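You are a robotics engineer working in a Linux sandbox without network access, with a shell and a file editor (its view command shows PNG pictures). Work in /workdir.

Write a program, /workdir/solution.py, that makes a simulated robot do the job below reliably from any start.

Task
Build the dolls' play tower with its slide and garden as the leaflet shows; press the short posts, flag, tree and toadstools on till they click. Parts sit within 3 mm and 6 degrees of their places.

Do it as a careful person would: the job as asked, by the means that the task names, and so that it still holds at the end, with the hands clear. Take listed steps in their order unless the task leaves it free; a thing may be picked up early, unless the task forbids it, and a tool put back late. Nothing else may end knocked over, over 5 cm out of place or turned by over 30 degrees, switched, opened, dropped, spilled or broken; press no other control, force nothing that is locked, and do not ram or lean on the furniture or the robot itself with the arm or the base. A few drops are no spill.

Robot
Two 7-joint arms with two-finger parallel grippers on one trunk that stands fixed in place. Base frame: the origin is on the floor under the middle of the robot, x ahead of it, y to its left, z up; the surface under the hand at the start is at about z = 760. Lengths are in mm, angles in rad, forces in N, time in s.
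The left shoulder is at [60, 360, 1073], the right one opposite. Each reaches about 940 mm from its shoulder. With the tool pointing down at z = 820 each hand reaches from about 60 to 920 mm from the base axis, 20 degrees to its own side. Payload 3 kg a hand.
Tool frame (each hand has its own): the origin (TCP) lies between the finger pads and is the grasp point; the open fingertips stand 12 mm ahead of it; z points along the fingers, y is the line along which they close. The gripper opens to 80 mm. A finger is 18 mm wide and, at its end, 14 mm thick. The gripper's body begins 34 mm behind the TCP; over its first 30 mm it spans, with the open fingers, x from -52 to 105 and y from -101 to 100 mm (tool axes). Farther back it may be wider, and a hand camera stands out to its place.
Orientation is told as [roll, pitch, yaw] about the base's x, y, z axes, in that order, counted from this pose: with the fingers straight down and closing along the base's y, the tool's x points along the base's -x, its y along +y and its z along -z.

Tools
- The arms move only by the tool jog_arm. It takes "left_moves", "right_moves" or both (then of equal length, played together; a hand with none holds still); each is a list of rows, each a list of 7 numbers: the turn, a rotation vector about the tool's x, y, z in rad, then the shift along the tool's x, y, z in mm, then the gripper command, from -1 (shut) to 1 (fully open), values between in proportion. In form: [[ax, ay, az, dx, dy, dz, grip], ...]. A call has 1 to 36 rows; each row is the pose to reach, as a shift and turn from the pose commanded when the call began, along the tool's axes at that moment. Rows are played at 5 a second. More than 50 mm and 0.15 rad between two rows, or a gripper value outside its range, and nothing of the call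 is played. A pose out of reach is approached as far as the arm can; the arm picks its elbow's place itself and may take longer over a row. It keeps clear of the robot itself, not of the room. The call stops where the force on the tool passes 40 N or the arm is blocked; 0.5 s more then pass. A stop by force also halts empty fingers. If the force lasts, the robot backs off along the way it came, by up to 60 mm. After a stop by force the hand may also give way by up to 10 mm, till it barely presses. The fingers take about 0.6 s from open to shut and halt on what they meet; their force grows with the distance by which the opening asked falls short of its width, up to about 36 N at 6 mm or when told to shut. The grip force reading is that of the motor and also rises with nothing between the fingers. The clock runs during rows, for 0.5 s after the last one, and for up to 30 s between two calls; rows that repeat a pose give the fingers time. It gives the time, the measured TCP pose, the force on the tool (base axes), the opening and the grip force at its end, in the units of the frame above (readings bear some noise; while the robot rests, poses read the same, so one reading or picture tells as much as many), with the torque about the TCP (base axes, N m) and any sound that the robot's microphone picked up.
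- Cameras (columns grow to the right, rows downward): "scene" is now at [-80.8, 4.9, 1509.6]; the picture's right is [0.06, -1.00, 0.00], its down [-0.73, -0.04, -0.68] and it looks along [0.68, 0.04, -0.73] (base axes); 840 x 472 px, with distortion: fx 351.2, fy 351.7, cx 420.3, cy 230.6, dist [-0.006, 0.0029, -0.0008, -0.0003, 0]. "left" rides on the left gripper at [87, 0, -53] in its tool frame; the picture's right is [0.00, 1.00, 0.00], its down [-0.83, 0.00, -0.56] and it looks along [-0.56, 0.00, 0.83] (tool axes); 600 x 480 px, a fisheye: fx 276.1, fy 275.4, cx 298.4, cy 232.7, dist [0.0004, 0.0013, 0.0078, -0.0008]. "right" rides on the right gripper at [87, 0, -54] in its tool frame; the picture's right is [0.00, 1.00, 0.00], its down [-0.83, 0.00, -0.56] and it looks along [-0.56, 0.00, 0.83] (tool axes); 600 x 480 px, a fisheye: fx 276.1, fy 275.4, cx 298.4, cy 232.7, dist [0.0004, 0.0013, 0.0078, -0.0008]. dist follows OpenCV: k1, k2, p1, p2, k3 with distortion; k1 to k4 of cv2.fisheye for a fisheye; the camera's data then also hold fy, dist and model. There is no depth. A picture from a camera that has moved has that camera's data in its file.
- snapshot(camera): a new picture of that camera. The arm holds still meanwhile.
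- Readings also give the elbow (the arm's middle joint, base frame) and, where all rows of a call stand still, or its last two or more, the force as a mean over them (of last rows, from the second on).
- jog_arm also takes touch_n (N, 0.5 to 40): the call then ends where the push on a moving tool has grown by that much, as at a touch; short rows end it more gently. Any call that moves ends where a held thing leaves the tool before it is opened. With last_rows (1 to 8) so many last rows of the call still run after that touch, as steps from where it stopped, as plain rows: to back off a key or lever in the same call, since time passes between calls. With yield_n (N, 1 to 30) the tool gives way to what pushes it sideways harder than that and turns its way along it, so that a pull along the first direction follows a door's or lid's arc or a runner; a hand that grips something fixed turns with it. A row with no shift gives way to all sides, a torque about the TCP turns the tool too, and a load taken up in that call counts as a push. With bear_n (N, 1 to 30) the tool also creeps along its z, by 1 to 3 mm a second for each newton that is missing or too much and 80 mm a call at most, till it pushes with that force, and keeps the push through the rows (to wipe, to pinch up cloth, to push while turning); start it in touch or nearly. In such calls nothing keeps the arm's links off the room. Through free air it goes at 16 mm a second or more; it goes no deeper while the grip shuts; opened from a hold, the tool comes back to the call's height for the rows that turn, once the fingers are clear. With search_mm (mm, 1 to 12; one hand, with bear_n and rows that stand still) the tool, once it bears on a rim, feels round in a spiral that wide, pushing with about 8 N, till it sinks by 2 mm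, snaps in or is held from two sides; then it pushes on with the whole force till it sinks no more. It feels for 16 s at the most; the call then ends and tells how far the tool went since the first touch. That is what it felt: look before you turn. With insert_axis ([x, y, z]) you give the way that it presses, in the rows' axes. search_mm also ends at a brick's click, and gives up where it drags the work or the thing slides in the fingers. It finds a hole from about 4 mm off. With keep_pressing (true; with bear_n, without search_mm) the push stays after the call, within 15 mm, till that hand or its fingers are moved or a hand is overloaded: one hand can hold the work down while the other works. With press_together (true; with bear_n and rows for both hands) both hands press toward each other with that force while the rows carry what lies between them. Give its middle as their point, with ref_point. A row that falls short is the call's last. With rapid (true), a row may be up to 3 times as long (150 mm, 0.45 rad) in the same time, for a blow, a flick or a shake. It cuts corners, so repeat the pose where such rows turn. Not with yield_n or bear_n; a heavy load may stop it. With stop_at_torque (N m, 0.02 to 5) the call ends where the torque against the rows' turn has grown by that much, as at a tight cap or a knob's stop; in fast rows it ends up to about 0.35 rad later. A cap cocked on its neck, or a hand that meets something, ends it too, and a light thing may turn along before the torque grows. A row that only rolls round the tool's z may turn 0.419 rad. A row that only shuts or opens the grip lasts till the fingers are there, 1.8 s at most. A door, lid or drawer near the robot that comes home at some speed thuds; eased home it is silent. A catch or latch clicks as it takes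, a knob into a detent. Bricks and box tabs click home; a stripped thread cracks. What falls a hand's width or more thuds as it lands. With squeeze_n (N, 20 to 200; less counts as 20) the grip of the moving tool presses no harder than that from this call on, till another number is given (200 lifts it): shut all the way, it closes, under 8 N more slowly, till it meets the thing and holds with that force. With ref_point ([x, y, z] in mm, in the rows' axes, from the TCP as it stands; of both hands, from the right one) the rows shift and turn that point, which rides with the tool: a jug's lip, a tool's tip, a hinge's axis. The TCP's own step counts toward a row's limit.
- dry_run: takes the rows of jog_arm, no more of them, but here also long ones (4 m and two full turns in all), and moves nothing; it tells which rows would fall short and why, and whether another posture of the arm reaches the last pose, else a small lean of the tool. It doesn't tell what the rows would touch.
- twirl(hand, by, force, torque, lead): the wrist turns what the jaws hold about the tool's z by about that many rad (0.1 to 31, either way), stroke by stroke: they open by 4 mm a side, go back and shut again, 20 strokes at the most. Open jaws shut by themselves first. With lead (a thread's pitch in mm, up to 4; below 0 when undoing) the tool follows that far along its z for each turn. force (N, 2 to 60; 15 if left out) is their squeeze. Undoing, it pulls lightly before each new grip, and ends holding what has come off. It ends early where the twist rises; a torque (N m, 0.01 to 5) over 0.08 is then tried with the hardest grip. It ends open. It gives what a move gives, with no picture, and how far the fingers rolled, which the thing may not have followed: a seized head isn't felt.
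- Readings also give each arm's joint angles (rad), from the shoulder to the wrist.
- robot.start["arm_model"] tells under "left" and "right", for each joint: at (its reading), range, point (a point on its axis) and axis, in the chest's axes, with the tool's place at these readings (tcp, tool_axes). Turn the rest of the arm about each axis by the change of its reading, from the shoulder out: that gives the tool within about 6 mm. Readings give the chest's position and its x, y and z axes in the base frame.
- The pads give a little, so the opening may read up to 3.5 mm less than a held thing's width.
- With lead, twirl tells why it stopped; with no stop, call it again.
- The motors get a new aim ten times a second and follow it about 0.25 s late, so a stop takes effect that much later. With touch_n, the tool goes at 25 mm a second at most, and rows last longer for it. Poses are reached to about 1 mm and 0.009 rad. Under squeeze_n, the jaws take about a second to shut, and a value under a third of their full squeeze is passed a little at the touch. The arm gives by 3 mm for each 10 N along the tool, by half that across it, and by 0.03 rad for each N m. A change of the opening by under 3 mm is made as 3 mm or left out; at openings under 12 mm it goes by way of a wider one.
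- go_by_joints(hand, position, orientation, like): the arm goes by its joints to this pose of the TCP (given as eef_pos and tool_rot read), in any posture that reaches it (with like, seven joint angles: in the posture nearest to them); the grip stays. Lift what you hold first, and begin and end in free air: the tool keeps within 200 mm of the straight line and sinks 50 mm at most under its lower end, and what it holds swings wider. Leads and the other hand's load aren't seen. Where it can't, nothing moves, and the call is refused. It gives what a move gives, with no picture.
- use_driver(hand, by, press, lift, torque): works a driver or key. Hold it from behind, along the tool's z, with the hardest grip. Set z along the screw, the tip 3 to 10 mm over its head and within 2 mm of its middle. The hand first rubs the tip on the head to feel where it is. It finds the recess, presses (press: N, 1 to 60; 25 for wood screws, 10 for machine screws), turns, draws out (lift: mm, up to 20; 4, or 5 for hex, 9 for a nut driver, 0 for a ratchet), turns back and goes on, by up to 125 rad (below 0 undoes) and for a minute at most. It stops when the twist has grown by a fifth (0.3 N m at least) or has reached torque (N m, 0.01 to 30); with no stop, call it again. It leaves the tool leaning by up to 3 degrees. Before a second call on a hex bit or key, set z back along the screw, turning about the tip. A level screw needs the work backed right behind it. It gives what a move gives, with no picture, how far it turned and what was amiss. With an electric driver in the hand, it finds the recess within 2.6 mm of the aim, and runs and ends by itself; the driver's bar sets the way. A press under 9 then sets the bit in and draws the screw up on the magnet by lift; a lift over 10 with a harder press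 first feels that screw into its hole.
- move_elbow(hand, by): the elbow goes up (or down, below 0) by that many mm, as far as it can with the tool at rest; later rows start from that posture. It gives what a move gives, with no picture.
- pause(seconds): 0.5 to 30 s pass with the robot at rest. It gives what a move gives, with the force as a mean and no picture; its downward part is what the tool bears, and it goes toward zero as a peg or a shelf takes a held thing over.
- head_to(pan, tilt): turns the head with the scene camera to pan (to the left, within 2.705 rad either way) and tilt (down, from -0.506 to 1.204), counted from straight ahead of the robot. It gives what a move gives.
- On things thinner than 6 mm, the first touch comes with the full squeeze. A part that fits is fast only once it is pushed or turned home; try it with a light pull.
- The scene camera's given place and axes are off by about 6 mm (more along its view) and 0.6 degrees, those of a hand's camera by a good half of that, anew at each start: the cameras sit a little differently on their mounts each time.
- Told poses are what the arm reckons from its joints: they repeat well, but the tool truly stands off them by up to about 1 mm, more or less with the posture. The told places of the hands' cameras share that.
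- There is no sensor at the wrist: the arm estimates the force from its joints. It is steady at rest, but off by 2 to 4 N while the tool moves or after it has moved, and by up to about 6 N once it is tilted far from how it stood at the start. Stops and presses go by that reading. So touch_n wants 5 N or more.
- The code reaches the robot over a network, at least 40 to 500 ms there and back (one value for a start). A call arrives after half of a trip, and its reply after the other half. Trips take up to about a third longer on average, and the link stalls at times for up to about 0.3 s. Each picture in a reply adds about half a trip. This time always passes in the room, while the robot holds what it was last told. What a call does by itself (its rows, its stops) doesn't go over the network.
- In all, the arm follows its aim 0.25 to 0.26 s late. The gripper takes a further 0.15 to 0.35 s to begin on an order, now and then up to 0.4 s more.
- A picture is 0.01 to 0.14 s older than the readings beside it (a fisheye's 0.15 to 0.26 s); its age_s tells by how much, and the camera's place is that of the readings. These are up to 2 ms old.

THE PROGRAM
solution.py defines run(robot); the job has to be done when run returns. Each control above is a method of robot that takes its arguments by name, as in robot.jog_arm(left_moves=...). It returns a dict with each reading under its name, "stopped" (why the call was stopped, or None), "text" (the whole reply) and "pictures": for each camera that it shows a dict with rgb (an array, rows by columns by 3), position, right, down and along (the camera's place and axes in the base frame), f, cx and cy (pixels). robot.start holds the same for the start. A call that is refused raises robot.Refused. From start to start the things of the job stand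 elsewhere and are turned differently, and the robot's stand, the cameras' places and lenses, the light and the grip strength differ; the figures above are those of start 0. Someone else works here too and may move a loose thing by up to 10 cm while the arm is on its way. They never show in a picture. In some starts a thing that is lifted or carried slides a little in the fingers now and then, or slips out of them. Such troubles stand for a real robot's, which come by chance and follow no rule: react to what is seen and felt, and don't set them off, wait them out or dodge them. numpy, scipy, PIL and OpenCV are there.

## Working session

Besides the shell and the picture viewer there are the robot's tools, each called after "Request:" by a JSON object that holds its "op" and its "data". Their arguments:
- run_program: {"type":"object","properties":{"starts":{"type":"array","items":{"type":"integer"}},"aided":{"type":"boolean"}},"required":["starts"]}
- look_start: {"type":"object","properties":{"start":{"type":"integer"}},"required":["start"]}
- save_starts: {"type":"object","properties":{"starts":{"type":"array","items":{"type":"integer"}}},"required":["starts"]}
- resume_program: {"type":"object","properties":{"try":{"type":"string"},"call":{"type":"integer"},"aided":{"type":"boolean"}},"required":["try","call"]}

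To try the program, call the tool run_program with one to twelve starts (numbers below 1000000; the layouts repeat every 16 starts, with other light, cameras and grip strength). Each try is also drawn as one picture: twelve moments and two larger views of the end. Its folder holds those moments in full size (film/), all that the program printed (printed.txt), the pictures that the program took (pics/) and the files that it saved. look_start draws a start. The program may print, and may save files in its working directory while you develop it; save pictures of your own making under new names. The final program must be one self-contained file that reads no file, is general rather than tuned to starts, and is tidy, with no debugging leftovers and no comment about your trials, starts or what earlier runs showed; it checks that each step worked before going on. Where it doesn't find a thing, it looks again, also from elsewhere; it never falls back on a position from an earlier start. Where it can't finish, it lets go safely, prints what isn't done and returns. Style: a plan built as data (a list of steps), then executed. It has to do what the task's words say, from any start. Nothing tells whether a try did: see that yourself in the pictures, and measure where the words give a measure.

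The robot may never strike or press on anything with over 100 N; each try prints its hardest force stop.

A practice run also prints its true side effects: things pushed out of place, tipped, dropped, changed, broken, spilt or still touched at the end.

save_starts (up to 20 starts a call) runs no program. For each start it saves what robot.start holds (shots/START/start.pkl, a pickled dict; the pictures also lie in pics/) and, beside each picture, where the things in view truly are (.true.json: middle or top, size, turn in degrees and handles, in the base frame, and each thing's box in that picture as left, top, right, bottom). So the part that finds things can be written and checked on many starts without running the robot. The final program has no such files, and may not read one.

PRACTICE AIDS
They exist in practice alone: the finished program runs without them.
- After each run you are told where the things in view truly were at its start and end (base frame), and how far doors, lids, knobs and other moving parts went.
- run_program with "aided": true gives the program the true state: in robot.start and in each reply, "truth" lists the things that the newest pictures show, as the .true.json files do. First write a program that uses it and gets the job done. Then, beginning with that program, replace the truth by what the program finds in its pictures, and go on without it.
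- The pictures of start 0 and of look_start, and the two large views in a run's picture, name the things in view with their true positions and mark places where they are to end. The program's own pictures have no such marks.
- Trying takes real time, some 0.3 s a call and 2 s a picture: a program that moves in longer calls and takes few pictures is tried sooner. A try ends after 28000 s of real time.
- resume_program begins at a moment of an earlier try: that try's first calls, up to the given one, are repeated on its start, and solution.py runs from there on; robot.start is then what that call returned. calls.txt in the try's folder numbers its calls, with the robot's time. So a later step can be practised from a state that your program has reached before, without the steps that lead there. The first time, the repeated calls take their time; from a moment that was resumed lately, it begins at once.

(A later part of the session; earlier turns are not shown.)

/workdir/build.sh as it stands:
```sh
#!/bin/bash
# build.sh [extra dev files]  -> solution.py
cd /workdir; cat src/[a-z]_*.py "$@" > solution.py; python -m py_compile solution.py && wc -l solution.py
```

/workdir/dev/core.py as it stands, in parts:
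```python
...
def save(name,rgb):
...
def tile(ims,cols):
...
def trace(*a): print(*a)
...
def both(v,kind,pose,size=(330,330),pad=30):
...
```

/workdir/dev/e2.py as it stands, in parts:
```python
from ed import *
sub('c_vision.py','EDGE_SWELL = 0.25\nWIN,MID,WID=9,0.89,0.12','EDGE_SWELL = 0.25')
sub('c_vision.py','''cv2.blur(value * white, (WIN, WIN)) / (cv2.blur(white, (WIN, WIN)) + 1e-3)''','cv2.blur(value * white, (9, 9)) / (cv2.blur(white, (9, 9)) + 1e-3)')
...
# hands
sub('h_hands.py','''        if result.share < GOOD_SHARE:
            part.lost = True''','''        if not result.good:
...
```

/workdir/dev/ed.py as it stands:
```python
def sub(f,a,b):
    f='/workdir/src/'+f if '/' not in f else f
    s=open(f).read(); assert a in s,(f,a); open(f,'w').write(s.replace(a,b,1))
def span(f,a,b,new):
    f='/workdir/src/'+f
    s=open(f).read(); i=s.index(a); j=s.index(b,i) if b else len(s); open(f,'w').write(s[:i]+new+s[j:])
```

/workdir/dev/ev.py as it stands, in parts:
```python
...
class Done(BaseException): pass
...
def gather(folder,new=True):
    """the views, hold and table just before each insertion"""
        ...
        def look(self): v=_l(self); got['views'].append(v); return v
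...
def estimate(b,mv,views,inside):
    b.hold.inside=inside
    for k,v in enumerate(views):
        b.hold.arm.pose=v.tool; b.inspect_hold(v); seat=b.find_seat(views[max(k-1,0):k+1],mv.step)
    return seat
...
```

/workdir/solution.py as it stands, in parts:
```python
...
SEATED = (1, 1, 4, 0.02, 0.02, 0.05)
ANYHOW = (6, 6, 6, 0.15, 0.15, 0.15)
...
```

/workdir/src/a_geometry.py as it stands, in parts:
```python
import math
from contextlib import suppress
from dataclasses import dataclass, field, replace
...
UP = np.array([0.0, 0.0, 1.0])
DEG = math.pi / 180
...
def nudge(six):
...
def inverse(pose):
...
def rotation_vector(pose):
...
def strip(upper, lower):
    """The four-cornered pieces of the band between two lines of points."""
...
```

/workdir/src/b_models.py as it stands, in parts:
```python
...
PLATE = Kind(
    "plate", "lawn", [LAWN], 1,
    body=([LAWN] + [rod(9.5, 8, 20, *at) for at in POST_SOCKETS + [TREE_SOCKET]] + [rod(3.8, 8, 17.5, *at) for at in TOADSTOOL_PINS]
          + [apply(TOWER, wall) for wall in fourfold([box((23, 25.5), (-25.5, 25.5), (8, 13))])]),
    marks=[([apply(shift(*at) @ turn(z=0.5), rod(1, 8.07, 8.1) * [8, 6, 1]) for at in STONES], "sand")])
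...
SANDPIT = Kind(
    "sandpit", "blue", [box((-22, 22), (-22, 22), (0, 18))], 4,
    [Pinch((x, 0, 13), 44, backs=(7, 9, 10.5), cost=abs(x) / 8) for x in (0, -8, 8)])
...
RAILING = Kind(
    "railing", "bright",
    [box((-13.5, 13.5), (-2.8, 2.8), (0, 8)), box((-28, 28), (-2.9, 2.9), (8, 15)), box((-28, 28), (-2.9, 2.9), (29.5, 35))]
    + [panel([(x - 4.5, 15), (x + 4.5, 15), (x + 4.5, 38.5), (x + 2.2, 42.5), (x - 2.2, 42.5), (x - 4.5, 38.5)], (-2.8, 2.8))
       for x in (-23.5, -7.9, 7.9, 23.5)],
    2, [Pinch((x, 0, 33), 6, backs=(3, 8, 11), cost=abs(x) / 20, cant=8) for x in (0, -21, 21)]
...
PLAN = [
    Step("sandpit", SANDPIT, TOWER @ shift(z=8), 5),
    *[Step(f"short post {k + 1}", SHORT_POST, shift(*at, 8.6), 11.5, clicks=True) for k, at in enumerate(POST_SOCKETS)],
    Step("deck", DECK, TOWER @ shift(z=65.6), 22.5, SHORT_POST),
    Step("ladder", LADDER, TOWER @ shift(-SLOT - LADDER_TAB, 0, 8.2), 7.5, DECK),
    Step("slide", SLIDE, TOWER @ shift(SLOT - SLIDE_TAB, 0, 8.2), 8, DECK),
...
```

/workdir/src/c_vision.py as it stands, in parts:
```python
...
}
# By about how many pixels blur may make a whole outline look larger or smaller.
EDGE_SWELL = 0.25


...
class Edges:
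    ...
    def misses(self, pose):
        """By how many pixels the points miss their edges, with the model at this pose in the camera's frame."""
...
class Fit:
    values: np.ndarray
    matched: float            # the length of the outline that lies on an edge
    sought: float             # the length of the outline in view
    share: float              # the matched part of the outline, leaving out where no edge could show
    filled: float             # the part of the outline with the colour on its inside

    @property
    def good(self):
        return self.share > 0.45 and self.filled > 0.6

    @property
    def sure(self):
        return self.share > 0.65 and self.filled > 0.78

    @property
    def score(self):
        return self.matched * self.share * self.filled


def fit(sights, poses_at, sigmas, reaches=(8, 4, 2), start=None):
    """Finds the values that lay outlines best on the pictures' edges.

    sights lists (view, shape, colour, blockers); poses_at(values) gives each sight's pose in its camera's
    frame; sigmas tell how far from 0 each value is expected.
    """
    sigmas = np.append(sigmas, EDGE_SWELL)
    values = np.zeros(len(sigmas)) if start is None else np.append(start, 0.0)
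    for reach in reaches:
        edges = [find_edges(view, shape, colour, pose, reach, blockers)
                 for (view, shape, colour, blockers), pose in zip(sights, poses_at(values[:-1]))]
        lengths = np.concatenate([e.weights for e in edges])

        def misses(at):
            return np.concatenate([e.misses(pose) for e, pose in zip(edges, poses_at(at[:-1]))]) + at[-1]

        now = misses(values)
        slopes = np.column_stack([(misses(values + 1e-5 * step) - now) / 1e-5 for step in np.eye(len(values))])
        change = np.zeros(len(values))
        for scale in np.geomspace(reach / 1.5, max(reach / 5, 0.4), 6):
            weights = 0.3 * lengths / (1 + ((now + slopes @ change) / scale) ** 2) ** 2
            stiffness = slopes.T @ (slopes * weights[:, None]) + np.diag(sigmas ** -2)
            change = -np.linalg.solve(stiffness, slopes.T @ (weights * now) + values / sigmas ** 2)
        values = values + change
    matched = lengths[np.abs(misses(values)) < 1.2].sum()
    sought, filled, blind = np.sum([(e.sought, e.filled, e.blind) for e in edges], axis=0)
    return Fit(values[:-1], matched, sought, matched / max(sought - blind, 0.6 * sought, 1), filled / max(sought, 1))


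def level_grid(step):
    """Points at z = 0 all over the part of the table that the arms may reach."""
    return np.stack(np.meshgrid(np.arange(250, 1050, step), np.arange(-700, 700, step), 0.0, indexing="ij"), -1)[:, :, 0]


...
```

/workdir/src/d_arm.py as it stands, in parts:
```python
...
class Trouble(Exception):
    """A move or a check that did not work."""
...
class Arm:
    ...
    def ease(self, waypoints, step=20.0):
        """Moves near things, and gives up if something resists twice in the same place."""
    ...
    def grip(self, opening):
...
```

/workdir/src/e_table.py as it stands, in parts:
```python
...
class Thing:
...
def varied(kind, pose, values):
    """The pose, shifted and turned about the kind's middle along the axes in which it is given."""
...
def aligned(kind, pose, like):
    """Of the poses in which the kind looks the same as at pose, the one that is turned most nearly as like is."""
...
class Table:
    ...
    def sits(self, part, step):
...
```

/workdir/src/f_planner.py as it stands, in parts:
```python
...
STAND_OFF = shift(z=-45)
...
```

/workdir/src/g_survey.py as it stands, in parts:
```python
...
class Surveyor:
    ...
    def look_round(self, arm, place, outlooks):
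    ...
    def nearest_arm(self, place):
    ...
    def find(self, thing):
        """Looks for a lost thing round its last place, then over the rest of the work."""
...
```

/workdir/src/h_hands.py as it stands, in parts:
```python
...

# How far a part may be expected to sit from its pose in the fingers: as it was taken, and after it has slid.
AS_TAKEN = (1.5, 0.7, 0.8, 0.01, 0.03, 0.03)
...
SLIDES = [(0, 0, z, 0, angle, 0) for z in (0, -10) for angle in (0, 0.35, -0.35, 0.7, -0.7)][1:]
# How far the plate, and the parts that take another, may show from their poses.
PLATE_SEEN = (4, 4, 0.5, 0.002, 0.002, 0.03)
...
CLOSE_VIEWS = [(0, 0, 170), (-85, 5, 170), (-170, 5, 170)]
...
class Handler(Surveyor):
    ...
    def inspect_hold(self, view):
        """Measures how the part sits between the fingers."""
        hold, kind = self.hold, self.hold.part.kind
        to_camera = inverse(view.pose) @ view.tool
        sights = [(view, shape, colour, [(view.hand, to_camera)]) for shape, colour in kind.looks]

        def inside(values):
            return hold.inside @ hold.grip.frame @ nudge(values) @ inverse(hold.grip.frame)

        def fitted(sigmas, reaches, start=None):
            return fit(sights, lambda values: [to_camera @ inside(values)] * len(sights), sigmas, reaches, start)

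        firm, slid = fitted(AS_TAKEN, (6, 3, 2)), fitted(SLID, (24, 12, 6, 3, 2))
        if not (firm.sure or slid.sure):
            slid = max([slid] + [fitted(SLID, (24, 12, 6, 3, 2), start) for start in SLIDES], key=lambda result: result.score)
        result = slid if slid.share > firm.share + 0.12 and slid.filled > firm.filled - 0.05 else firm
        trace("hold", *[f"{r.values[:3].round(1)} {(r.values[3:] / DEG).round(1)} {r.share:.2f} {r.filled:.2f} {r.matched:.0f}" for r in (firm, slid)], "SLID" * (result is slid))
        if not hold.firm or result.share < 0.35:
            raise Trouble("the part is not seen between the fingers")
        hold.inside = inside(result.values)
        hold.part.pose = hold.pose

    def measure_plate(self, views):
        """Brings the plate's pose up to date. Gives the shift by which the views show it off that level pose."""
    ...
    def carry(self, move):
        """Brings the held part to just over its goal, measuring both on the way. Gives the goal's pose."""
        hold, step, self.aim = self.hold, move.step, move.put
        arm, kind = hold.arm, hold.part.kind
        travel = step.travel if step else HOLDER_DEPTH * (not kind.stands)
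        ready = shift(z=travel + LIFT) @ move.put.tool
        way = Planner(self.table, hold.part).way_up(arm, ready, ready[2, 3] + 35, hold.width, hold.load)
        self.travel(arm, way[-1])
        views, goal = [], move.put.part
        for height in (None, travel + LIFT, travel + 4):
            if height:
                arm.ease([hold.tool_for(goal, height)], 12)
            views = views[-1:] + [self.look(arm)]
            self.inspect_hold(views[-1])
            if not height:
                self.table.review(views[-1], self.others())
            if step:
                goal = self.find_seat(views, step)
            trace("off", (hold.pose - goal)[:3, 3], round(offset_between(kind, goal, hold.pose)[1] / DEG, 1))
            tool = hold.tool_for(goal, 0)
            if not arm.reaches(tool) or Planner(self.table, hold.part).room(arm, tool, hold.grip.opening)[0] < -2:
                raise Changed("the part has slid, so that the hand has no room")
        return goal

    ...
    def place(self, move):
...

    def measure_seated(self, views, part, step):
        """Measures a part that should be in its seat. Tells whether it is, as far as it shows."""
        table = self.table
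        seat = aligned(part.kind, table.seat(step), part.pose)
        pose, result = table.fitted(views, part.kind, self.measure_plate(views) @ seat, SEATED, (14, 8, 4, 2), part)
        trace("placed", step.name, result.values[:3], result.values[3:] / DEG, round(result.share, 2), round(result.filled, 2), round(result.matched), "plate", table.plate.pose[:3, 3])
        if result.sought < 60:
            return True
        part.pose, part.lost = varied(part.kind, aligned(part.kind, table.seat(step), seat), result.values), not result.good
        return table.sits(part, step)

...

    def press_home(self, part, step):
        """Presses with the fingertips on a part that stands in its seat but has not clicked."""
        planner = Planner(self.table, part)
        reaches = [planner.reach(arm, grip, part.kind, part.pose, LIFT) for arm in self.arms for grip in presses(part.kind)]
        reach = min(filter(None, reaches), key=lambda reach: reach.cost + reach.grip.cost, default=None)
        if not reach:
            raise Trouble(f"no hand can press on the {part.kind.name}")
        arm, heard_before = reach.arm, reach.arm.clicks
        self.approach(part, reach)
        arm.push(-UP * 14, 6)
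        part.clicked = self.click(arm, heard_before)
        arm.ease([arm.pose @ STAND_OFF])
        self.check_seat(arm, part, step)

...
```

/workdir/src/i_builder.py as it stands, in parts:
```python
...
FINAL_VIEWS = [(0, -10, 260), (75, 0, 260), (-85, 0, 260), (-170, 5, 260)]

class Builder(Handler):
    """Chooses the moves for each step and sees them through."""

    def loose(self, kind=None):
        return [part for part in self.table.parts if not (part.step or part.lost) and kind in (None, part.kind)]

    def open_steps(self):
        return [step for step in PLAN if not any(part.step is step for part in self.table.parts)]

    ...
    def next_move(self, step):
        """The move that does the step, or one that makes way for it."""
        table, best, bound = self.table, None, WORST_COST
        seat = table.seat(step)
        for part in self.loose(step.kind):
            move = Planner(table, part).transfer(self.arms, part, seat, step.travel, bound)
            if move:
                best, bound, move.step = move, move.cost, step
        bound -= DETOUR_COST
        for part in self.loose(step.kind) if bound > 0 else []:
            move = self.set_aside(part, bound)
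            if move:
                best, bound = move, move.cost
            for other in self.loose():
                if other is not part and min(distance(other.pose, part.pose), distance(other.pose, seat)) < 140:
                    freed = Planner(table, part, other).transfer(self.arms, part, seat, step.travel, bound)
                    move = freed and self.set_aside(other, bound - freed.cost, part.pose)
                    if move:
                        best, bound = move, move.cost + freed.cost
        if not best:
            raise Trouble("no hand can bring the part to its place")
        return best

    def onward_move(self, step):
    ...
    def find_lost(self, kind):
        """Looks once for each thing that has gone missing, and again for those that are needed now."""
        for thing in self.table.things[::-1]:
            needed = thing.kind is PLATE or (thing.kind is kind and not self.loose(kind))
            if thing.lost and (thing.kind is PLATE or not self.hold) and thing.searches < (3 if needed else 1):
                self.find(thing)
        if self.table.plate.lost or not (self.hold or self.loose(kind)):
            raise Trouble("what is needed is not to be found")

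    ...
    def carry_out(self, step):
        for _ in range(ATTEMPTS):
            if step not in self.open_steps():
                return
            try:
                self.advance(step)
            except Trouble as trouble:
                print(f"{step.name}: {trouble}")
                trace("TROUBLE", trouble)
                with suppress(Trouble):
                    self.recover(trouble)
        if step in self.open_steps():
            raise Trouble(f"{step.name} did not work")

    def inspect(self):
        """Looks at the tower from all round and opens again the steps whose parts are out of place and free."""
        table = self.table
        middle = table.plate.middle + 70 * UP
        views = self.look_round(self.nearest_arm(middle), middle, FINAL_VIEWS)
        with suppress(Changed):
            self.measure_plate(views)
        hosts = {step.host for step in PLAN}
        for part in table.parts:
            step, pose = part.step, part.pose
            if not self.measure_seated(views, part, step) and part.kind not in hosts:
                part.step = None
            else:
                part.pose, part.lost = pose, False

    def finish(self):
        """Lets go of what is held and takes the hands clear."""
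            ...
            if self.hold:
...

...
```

```bash
cd /workdir/dev; cat > e3.py <<'E'
from ed import *
span('h_hands.py','    def measure_seated(','    def press_home(','''    def misplaced(self, views, placed):
        """Measures the (part, step) pairs that should be in their seats. Lists the parts that are seen not to be."""
        table, found = self.table, []
        offset = self.measure_plate(views)
        for part, step in placed:
            seat = aligned(part.kind, table.seat(step), part.pose)
            _, result = table.fitted(views, part.kind, offset @ seat, SEATED, (14, 8, 4, 2), part)
            trace("placed", step.name, result.values[:3], result.values[3:] / DEG, round(result.share, 2), round(result.filled, 2), round(result.matched), "plate", table.plate.pose[:3, 3])
            shown = Thing(part.kind, varied(part.kind, seat, result.values), lost=not result.good)
            if result.sought > 60 and not table.sits(shown, step):
                found.append(part)
        return found

    def check_seat(self, part, step, arm, views):
        """Makes sure that a part sits in its seat: by these views, or else by more from all round."""
        table = self.table
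        part.pose = aligned(part.kind, table.seat(step), part.pose)
        if self.misplaced(views, [(part, step)]):
            views = self.look_round(arm, part.middle, CLOSE_VIEWS)
            if self.misplaced(views, [(part, step)]):
                pose, result = table.fitted(views, part.kind, part.pose, ANYHOW, (16, 8, 4, 2), part)
                part.step, part.pose, part.lost = None, pose, not result.good
                raise Trouble(f"the {part.kind.name} does not sit in its place")
        part.pose = aligned(part.kind, table.seat(step), part.pose)

    def look_back(self, arm, part):
        """Views of a part that the hand has just left: from where the hand is, and from a quarter turn round."""
        spin = arm.spin(arm.pose) / DEG
        return [self.look(arm)] + self.look_round(arm, part.middle, [(spin - math.copysign(85, spin + 45), 5, 170)])

''')
sub('h_hands.py','''        if step:
            self.check_seat(arm, part, step)''','''        if step:
            self.check_seat(part, step, arm, self.look_back(arm, part))''')
sub('h_hands.py','''        arm.ease([arm.pose @ STAND_OFF])
        self.check_seat(arm, part, step)''','''        arm.ease([arm.pose @ STAND_OFF])
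        self.check_seat(part, step, arm, self.look_back(arm, part))''')
span('i_builder.py','    def inspect(','    def finish(','''    def inspect(self):
        """Looks at the tower from all round and opens again the steps whose parts are out of place."""
        table = self.table
        middle = table.plate.middle + 70 * UP
        arm = self.nearest_arm(middle)
        with suppress(Changed):
            for part in self.misplaced(self.look_round(arm, middle, FINAL_VIEWS), [(part, part.step) for part in table.parts]):
                if part.kind is not SANDPIT and all(step.host is not part.kind for step in PLAN):
                    with suppress(Trouble):
                        self.check_seat(part, part.step, arm, self.look_round(arm, part.middle, CLOSE_VIEWS[:2]))

''')
sub('i_builder.py','''        if not best:
            raise Trouble("no hand''','''        if not best:
            for part in self.loose(step.kind):
                part.lost = True
            raise Trouble("no hand''')
sub('i_builder.py','''            if thing.lost and (thing.kind is PLATE or not self.hold) and thing.searches < (3 if needed else 1):
                self.find(thing)
        if self.table.plate.lost or not (self.hold or self.loose(kind)):
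            raise Trouble("what is needed is not to be found")''','''            while thing.lost and (thing.kind is PLATE or not self.hold) and thing.searches < (2 if needed else 1):
                self.find(thing)
        if self.table.plate.lost or not (self.hold or self.loose(kind)):
            raise Stuck(f"the {PLATE.name if self.table.plate.lost else kind.name} is not to be found")''')
sub('i_builder.py','''            raise Trouble(f"{step.name} did not work")''','''            raise Stuck(f"{step.name} did not work")''')
sub('i_builder.py','''    except Trouble as trouble:
        print(f"Stopped''','''    except (Trouble, Stuck) as trouble:
        print(f"Stopped''')
sub('i_builder.py','''class Builder(''','''class Stuck(Exception):
    """The job cannot go on."""


class Builder(''')
E
python e3.py; sed -i 's/b.inspect_hold(v); seat/b.inspect_hold(v); seat/' ev.py; python ev.py 015_start0 015_start4 015_start7 2>&1 | cut -c1-150
```

```text
start0 short post 1 l err cam-x   1.0 side  -0.1 z   1.4 | first z   8.7 | hold [-0.5  0.  -0.9] [-1. -2. -0.]
start0 short post 2 r err cam-x  -0.4 side  -0.9 z   1.8 | first z   1.8 | hold [ 0.6 -0.   0.3] [-0. -1. -0.]
start0 ladder       l err cam-x   0.5 side  -0.4 z   0.9 | first z   7.7 | hold [-1.3  0.2  0.2] [ 1. -0.  0.]
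start0 railing 1    l err cam-x   1.2 side  -0.9 z   1.9 | first z   8.8 | hold [-2.4 -0.1  1.4] [ 0.  1. -0.]
start4 short post 2 l err cam-x   1.2 side  -0.4 z   1.1 | first z   8.6 | hold [-0.9  0.2 -0.8] [ 0. -2. -0.]
start4 short post 3 l err cam-x   0.7 side   0.4 z   0.6 | first z   7.8 | hold [-0.3  0.2 -0.7] [ 1. -3. -0.]
start4 short post 4 r err cam-x  -0.3 side   0.4 z   1.5 | first z   1.5 | hold [ 0.5  0.  -0.4] [-0. -2. -0.]
start4 deck         l err cam-x  -0.9 side   0.1 z  -1.8 | first z  -1.8 | hold [-1.1 -0.5 -0.7] [-0.  0.  0.]
start4 slide        r err cam-x   1.0 side  -0.2 z   1.2 | first z   7.8 | hold [-2.5  0.3  0.3] [-0.  0.  0.]
start4 railing 2    l err cam-x   2.1 side  -0.4 z   0.4 | first z   7.7 | hold [-3.4  0.2  0.5] [-0. -1. -0.]
start4 tall post 1  r err cam-x   0.0 side   0.5 z  -0.4 | first z  -0.4 | hold [-1.6 -0.   0.5] [-0. -0. -0.]
start4 tall post 2  l err cam-x   0.4 side  -0.7 z  -0.6 | first z  -0.6 | hold [-1.4  0.1 -0.7] [-0. -0. -0.]
start4 tall post 3  l err cam-x   0.3 side  -1.4 z  -1.1 | first z  -1.1 | hold [-1.4  0.1 -0.6] [ 0. -1. -0.]
start4 tall post 4  l err cam-x  -1.2 side   0.2 z  -1.3 | first z  -1.3 | hold [-0.2  0.2  0.3] [ 0. -1. -0.]
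start4 roof         l err cam-x  -1.7 side   0.1 z  -1.4 | first z  -1.4 | hold [-0.2  0.1 -1.4] [0. 0. 0.]
start4 trunk        r err cam-x   1.0 side   0.0 z   0.4 | first z   9.0 | hold [0.6 0.1 0.2] [ 1. -1. -0.]
start4 toadstool 1  r err cam-x   0.6 side   0.9 z   0.1 | first z   5.9 | hold [ 0.6  0.1 -0.2] [-0.  1. -0.]
start4 crown        r err cam-x   0.3 side  -0.0 z   1.6 | first z   9.6 | hold [-0.3  0.2 -0.1] [-0. -3.  0.]
start7 short post 2 r err cam-x   1.0 side   0.6 z   1.0 | first z   7.7 | hold [ 0.1  0.  -0.7] [-1. -3. -0.]
start7 short post 3 r err cam-x  -0.4 side  -0.0 z   1.3 | first z   8.5 | hold [ 0.4 -0.1 -0.1] [-1. -2. -0.]
start7 short post 4 l err cam-x   0.8 side  -0.1 z   1.9 | first z   1.9 | hold [-0.2  0.1 -0.5] [-0. -3. -0.]
start7 deck         l err cam-x  -0.1 side  -0.5 z  -0.2 | first z  -0.2 | hold [ 0.1 -0.3 -0.3] [-0.  1. -1.]
start7 ladder       r err cam-x   0.8 side   1.1 z   2.2 | first z   9.3 | hold [-1.7  0.2  1.4] [0. 2. 1.]
start7 slide        r err cam-x   0.1 side   0.9 z   0.9 | first z   0.9 | hold [-1.6  0.7 -0.3] [ 1.  1. -0.]
start7 railing 1    l err cam-x   2.2 side   0.7 z   1.5 | first z   9.0 | hold [-1.3  0.   1.2] [-0. -0. -0.]
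start7 railing 2    l err cam-x  -9.4 side   1.2 z   2.3 | first z   2.3 | hold [ 3.6 -0.4 -4.3] [-1.  7. -2.]
start7 tall post 1  l err cam-x   0.4 side  -0.1 z  -0.3 | first z  -0.3 | hold [-1.  0. -0.] [-0. -0. -0.]
start7 tall post 2  r err cam-x  -0.1 side   0.8 z  -0.4 | first z  -0.4 | hold [-0.6 -0.2  1.2] [ 0.  2. -0.]
start7 tall post 3  l err cam-x   0.4 side  -0.3 z  -0.3 | first z  -0.3 | hold [-0.1  0.   0. ] [ 0. -1.  0.]
start7 tall post 4  l err cam-x   0.4 side  -0.5 z   0.0 | first z   0.0 | hold [ 0.3  0.1 -0.1] [ 0. -0.  0.]
start7 roof         l err cam-x  -0.0 side  -0.9 z   0.2 | first z   0.2 | hold [0.1 0.2 0. ] [-0.  0.  0.]
start7 trunk        r err cam-x   0.1 side  -0.4 z   0.9 | first z   9.8 | hold [ 0.6 -0.3 -0.2] [-0. -2. -0.]
start7 toadstool 1  l err cam-x   1.6 side   0.2 z   0.2 | first z   6.8 | hold [ 0.7  0.2 -1. ] [0. 1. 0.]
start7 toadstool 2  l err cam-x   1.2 side  -0.0 z   0.2 | first z   6.6 | hold [ 0.5  0.3 -0.8] [ 0.  0. -0.]
```

```bash
cd /workdir/dev; cat > t29.py <<'E'
from ev import *
core.trace=lambda *a:None
ims=[]
for folder in('015_start7','015_start4'):
  for name,b,mv,views,inside,first,last in gather(folder):
    if 'railing' in name:
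        for v in (views[0],views[2]): ims+=both(v,RAILING,v.tool@inside,size=(150,420),pad=12)
        core.trace=lambda *a:print(*a) if a[0]=='hold' else None; print(folder,name); estimate(b,mv,views,inside); core.trace=lambda *a:None
save('v',tile(ims,12))
E
python t29.py
```

```text
015_start7 railing 1
hold [-0.9  0.2  0.5] [-0.  -0.5  0. ] 0.77 0.96 226 [-1.8  0.1  2.2] [-0.1  2.7  0. ] 0.72 0.92 208 
hold [-0.2 -0.1  0.2] [-0.1  0.2 -0.3] 0.73 0.89 231 [-2.7 -0.1  3.7] [-0.1 -1.8 -0.3] 0.70 0.88 231 
hold [-0.2 -0.1  0.5] [-0.   0.3  0. ] 0.79 0.88 256 [-4.  -0.1  4.9] [ 0.1 -5.6  0.1] 0.73 0.87 248 
015_start7 railing 2
hold [ 0.1  0.3 -0.2] [ 0.1 -0.3 -0.5] 0.62 0.98 115 [ 3.6 -0.5 -4.2] [-0.4  6.9 -2.2] 0.88 1.00 190 SLID
hold [ 0.  0. -0.] [-0.1  0.   0.1] 0.83 1.00 181 [ 0.1  0.1 -0.1] [-0.1 -0.1  0.3] 0.79 1.00 166 
hold [ 0.  0. -0.] [-0.1 -0.   0. ] 0.89 1.00 218 [-0.4  0.1  0.3] [-0.1  0.5  0.3] 0.81 1.00 202 
015_start4 railing 2
hold [-2.7  0.2 -0. ] [ 0.  -0.7 -0.1] 0.99 1.00 269 [-4.4  0.1  1.7] [ 0.1  1.3 -0.4] 0.97 0.99 249 
hold [-0.4 -0.   0.1] [-0.   0.1 -0.1] 0.97 1.00 244 [-4.1  0.1  3.7] [-0.1 -8.2  0.2] 0.90 0.97 276 
hold [-0.3  0.1  0.4] [-0.  -0.4  0.1] 0.99 1.00 263 [-1.9  0.1  2.1] [-0.   2.2  0.1] 0.98 0.99 255 
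```

View /workdir/pics/v.png

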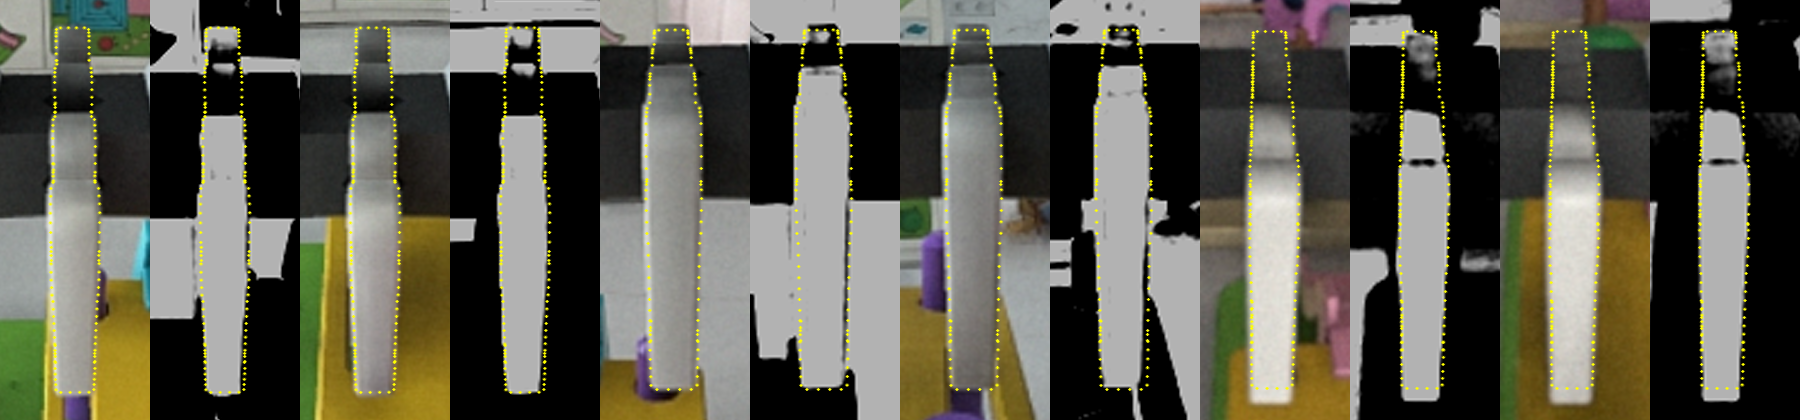

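```bash
cd /workdir/dev; python - <<'E'
from ed import *
s=open('/workdir/src/b_models.py').read()
s=s.replace('(-2.8, 2.8)','(-3, 3)').replace('(-2.9, 2.9)','(-3, 3)'); open('/workdir/src/b_models.py','w').write(s)
sub('c_vision.py','''# By about how many pixels blur may make a whole outline look larger or smaller.
EDGE_SWELL = 0.25
''','')
sub('c_vision.py','reaches=(8, 4, 2), start=None):','reaches=(8, 4, 2), start=None, swell=0.25):')
sub('c_vision.py','''sigmas tell how far from 0 each value is expected.
''','''sigmas tell how far from 0 each value is expected, and swell by how many pixels the whole outline
    may look larger or smaller than it is.
''')
sub('c_vision.py','np.append(sigmas, EDGE_SWELL)','np.append(sigmas, swell)')
sub('h_hands.py','sigmas, reaches, start)','sigmas, reaches, start, 0.6)')
E
python t29.py;  python ev.py 015_start0 015_start4 015_start7 2>&1 | cut -c1-150 > /tmp/ev.txt; python - <<'E'
import re,numpy as np
S={}
for l in open('/tmp/ev.txt'):
    m=re.match(r'start\d (\D+?) ?\d? *[lr] err cam-x +(\S+) side +(\S+) z +(\S+).*hold \[(.*)\] \[(.*)\]',l)
    if m: S.setdefault(m[1].strip(),[]).append([float(m[2]),float(m[3]),float(m[4])]+[float(x) for x in m[5].split()]+[float(m[6].split()[1])])
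np.set_printoptions(precision=1,suppress=True)
for k,a in S.items(): print(f'{k:11s}',len(a),np.mean(a,0),np.std(a,0))
E
```

```text
015_start7 railing 1
hold [-0.7  0.1  0.4] [-0.1 -0.9 -0.1] 0.72 0.96 204 [-1.   0.1  0.8] [-0.1 -0.8 -0.2] 0.75 0.95 218 
hold [-0.1 -0.   0. ] [-0.1  0.2  0. ] 0.69 0.92 215 [-2.8  0.   3.1] [ 0.  -4.4  0.1] 0.74 0.92 251 
hold [-0.  -0.   0.1] [-0.  0. -0.] 0.80 0.89 248 [-4.4  0.   4.9] [ 0.2 -7.3  0. ] 0.73 0.91 248 
015_start7 railing 2
hold [ 0.1  0.2 -0.3] [ 0.  -0.3 -0.7] 0.65 0.98 115 [ 2.7  0.1 -3.7] [ 0.3  7.  -0.9] 0.69 0.94 114 
hold [ 0.2  0.  -0.2] [-0.  -0.3 -0. ] 0.62 0.94 122 [ 0.6 -0.1 -2. ] [-0.2 10.   0.4] 0.82 0.96 155 SLID
hold [ 0.1  0.1 -0.1] [ 0.  -0.9 -0.3] 0.70 0.96 139 [ 3.6  0.1 -1.6] [-0.2 -3.8 -0.6] 0.81 0.99 150 
015_start4 railing 2
hold [-1.2  0.  -0.3] [ 0.  -0.2 -0.3] 0.92 1.00 238 [-3.6  0.   0.4] [ 0.  -1.2 -0.4] 0.96 1.00 249 
hold [-1.4 -0.  -0.4] [-0.1 -0.  -0.1] 0.98 1.00 235 [-2.4  0.2  0.2] [-0.1 -7.3  0.3] 0.86 0.97 261 
hold [-0.3  0.   0.4] [ 0.  -1.4  0. ] 0.99 1.00 258 [-1.4  0.   1.5] [ 0. -1.  0.] 0.98 1.00 260 
short post  8 [ 0.2  0.   1.2  0.2  0.1 -0.6 -2. ] [0.8 0.5 0.5 0.5 0.1 0.4 0.5]
ladder      1 [ 0.5 -0.4  0.9 -1.3  0.2  0.2  0. ] [0. 0. 0. 0. 0. 0. 0.]
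railing     4 [-0.7  0.   1.  -1.2  0.1 -0.5  1.8] [2.6 0.5 1.4 1.3 0.1 1.1 4.3]
deck        2 [-0.2 -0.3 -0.7 -0.8 -0.3 -0.2  0. ] [0.7 0.4 1.1 0.3 0.2 0.4 0. ]
slide       2 [ 0.4  0.4  1.1 -2.   0.4  0.1  0.5] [0.3 0.4 0.  0.2 0.1 0.1 0.5]
tall post   8 [-0.  -0.1 -0.6 -0.5  0.1 -0.  -0.1] [0.6 0.7 0.5 0.6 0.1 0.5 0.9]
roof        2 [-0.8 -0.4 -0.7 -0.1  0.1 -0.8  0. ] [0.8 0.5 0.8 0.2 0.  0.8 0. ]
trunk       2 [ 0.6 -0.2  0.7  0.6 -0.1  0.  -1.5] [0.5 0.2 0.2 0.  0.2 0.2 0.5]
toadstool   3 [ 1.2  0.4  0.3  0.5  0.2 -0.6  0.7] [0.5 0.4 0.  0.1 0.1 0.3 0.5]
crown       1 [ 0.2 -0.1  1.5 -0.2  0.2 -0.2 -3. ] [0. 0. 0. 0. 0. 0. 0.]
```

```bash
cd /workdir/dev; python - <<'E'
from ed import *
sub('c_vision.py','''    filled: float             # the part of the outline with the colour on its inside
''','''    filled: float             # the part of the outline with the colour on its inside
    against: Callable         # gives, for other values, the matched length that they would clearly miss
''')
sub('a_geometry.py','from contextlib','from collections.abc import Callable\nfrom contextlib')
span('c_vision.py','    matched = lengths[np.abs','def level_grid','''    on_edge = lengths * (np.abs(misses(values)) < 1.2)
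    sought, filled, blind = np.sum([(e.sought, e.filled, e.blind) for e in edges], axis=0)
    return Fit(values[:-1], on_edge.sum(), sought, on_edge.sum() / max(sought - blind, 0.6 * sought, 1), filled / max(sought, 1),
               lambda other: on_edge @ (np.abs(misses(np.append(other, values[-1]))) > 3))


''')
span('h_hands.py','# How far a part may be expected','# How far the plate','''# How far a part may sit from its pose in the fingers: as it was taken; after it has sunk, swung, or done both.
AS_TAKEN = (1.5, 0.7, 0.8, 0.01, 0.03, 0.03)
SLID = [(1.5, 0.7, 8, 0.01, 0.03, 0.03), (1.5, 0.7, 0.8, 0.01, 0.3, 0.03), (6, 0.7, 6, 0.02, 0.25, 0.05)]
FAR_SLIDES = [(0, 0, z, 0, angle, 0) for z in (0, -10) for angle in (0, 0.35, -0.35, 0.7, -0.7)][1:]
''')
span('h_hands.py','        firm, slid = fitted(','        if not hold.firm or','''        result = firm = fitted(AS_TAKEN, (6, 3, 2))
        for sigmas, start in [(sigmas, None) for sigmas in SLID] + [(SLID[-1], start) for start in FAR_SLIDES]:
            if start is None or not result.sure:
                other = fitted(sigmas, (30, 14, 6, 3, 2), start)
                if other.against(result.values) > 8 + 2 * result.against(other.values) and other.filled > result.filled - 0.1:
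                    result = other
        trace("hold", *[f"{r.values[:3].round(1)} {(r.values[3:] / DEG).round(1)} {r.share:.2f} {r.filled:.2f} {r.matched:.0f}" for r in [firm] + [result] * (result is not firm)], "SLID" * (result is not firm))
''')
E
cat > t30.py <<'E'
# emulates slides by starting from a wrong hold, and tells what is left of the error
from ev import *
core.trace=lambda *a:None
cases_=[(0,0,0),(0,3,0),(0,6,0),(0,11,0),(0,0,8),(0,0,-15),(3,4,6),(-4,3,-10)]
print(' '*14,*[f'{str(c):>16s}' for c in cases_])
for folder in sys.argv[1:]:
  seen=set()
  for name,b,mv,views,inside,first,last in gather(folder):
    if name.rstrip(' 1234') in seen and 'rail' not in name: continue
    seen.add(name.rstrip(' 1234'))
    h=b.hold; F=h.grip.frame; out=[]; ref=inside
    for x,z,a in cases_:
        h.inside=ref@F@inverse(nudge((x,0,-z,0,a*DEG,0)))@inverse(F)
        for v in views: h.arm.pose=v.tool; 
        try:
            for v in views: b.inspect_hold(v)
        except Trouble: out.append(f'{"unseen":>16s}'); continue
        d=inverse(ref)@h.inside
        out.append(f'{d[0,3]:6.1f}{d[2,3]:5.1f}{rotation_vector(d)[1]/DEG:5.0f}')
        if not any((x,z,a)): ref=h.inside
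    print(f'{folder[-1]} {name:12s}',*out)
E
time python t30.py 015_start4 015_start7
```

```text
                      (0, 0, 0)        (0, 3, 0)        (0, 6, 0)       (0, 11, 0)        (0, 0, 8)      (0, 0, -15)        (3, 4, 6)     (-4, 3, -10)
4 short post 2    1.0 -0.8   -2   -0.1  0.1   -0   -0.1  0.1   -0   -0.1  0.1   -0   -0.5  0.6   -1   -0.1  0.1   -0   -2.2  2.2   -3   -0.2  0.3   -1
4 deck           -1.1 -0.6    0   -0.6  0.6    0   -0.4  0.4    0   -0.4  0.5    0   -0.4  0.4    0   -0.4  0.4    0   -0.4  0.4    0   -0.4  0.4    0
4 slide           1.9  0.1    0   -2.3  1.8    1    9.0 -4.6   -4    5.5 -3.4   -3    0.3 -0.1   -0    0.4 -0.1   -0    9.1 -4.6   -4    8.4 -4.2   -4
4 railing 2      -1.1 -0.4   -3   -0.1  0.1    0   -0.2  0.1    0   -0.3  0.2    0   -0.2  0.1    0  -10.7 -3.3   23   -5.6  3.5    5   -2.2  1.4    2
4 tall post 1    -0.8  0.3   -0   -0.3  0.3   -0   -0.3  0.3   -1   -0.3  0.3   -1   -0.9  1.3   -2   -0.2  0.3   -0   -1.7  2.6   -4    1.0 -1.9    4
4 roof           -0.3 -1.5    0   -0.0  0.0   -0    0.0 -0.0    0    0.0 -0.0    0    0.0 -0.0   -0    0.1 -0.1    0   -0.1  0.1   -0    0.1 -0.1    0
4 trunk           1.4  0.2   -1    5.2 -2.1   -9    3.8 -2.7   -3   -0.1  0.2   -0    0.8  0.3   -4    0.0  0.1   -1    3.7 -1.9   -6   -0.1  0.2   -1
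4 toadstool 1     0.3 -0.2    1   -0.5  0.1    0    0.2 -0.0    0    0.2 -0.0   -0    0.1 -0.0    0    0.3 -0.1    0   -0.4  0.2   -1    5.3 -0.3   -3
4 crown           1.0 -0.2   -3    0.2 -0.1   -0    8.9  2.6  -21    0.1  0.0   -0    0.2 -0.1   -0    0.1  0.0   -0    0.2  0.3   -1    0.4 -0.4   -0
7 short post 2    2.6 -0.7   -2    0.2 -0.1   -1    0.2 -0.1   -1    0.2 -0.0   -1    0.6 -0.3   -4    0.2 -0.0   -1    0.2 -0.1   -4    0.2 -0.6    7
7 deck           -1.0  0.5    0   -0.0  0.0    0   -0.0 -0.0    0   -0.0  0.0   -0    0.0 -0.0   -0   -0.0  0.0    0   -0.0 -0.0   -0   12.6 -2.5    4
7 ladder          0.1  1.5    1    0.0 -0.0   -0    0.0  0.0    0    0.0 -0.0   -0    0.0  0.0   -0   -0.2  0.3    1   -0.6  0.0    1   -0.1  0.4    1
7 slide           1.0 -0.2    1    0.2  0.8    0   -0.1 -0.3   -0   -0.1 -0.2   -0   -0.1 -0.4   -0   -0.2  0.0   -1   -0.1 -0.3   -0   -0.2 -0.2   -1
7 railing 1      -0.8  5.7   -8    6.1 -2.4  -15    1.3 -0.9   -0    0.5 -0.4    1   -0.1  0.1    0    6.7 -0.8  -22   -0.5  0.3    1    1.0 -0.7    0
7 railing 2      -8.6 -0.0   12    5.1 -1.2   -3   -1.8  0.7    1   -1.8  0.7    1   10.0 -2.4   -6    0.3 -2.8   10   -0.1  0.0    0   -1.8  0.7    1
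7 tall post 1    -0.5 -0.1   -0   -0.1  0.1   -0   -0.1  0.1   -0   -0.1  0.2   -0   -0.8  1.2   -2   -0.1  0.1   -0   -1.6  2.5   -3    1.3 -2.1    4
7 roof           -0.1 -0.0    0   -0.0  0.1   -0   -0.0 -0.0    0   -0.0 -0.0    0   -0.0  0.0   -0    0.0 -0.1    0   -0.1  0.1   -0    0.0 -0.1    0
7 trunk           1.8 -0.2   -2    0.1 -0.0   -0    0.1 -0.0   -0    0.0  0.0   -0    1.4 -0.2   -5    0.0 -0.0   -0    3.4 -0.8   -8    1.8 -1.6   -0
7 toadstool 1     0.1 -0.9    1   -0.7  0.1    0    0.3 -0.1   -0    0.3 -0.1    0    0.4 -0.1   -0    0.8 -0.1   -0   -0.1  0.1   -1    4.0 -0.5   -2
real	1m32.562s
user	1m49.899s
sys	0m0.197s
```

```bash
cd /workdir/dev; python - <<'E'
from ed import *
span('h_hands.py','# How far a part may sit from','# How far the plate','''# How far a part may sit from its pose in the fingers: as it was taken, after it has sunk, and after it has swung too.
AS_TAKEN = (1.5, 0.7, 0.8, 0.01, 0.03, 0.03)
SUNK = (1.5, 0.7, 8, 0.01, 0.03, 0.03)
SWUNG = (3, 0.7, 6, 0.02, 0.25, 0.05)
SWINGS = [(0, 0, z, 0, angle, 0) for z in (0, -10) for angle in (0, 0.35, -0.35, 0.7, -0.7)]
''')
span('h_hands.py','        for sigmas, start in [','        trace("hold"','''        for sigmas, start in [(SUNK, None)] + [(SWUNG, start) for start in SWINGS]:
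            if start is None or not result.sure and (kind is not RAILING or not result.good):
                other = fitted(sigmas, (30, 14, 6, 3, 2), start)
                if other.against(result.values) > 8 + 2 * result.against(other.values) and other.filled > result.filled - 0.1:
                    result = other
''')
E
cd ..; ./build.sh dev/rec.py; cat dev/cfg.json
```

```text
2143 solution.py
{}
```

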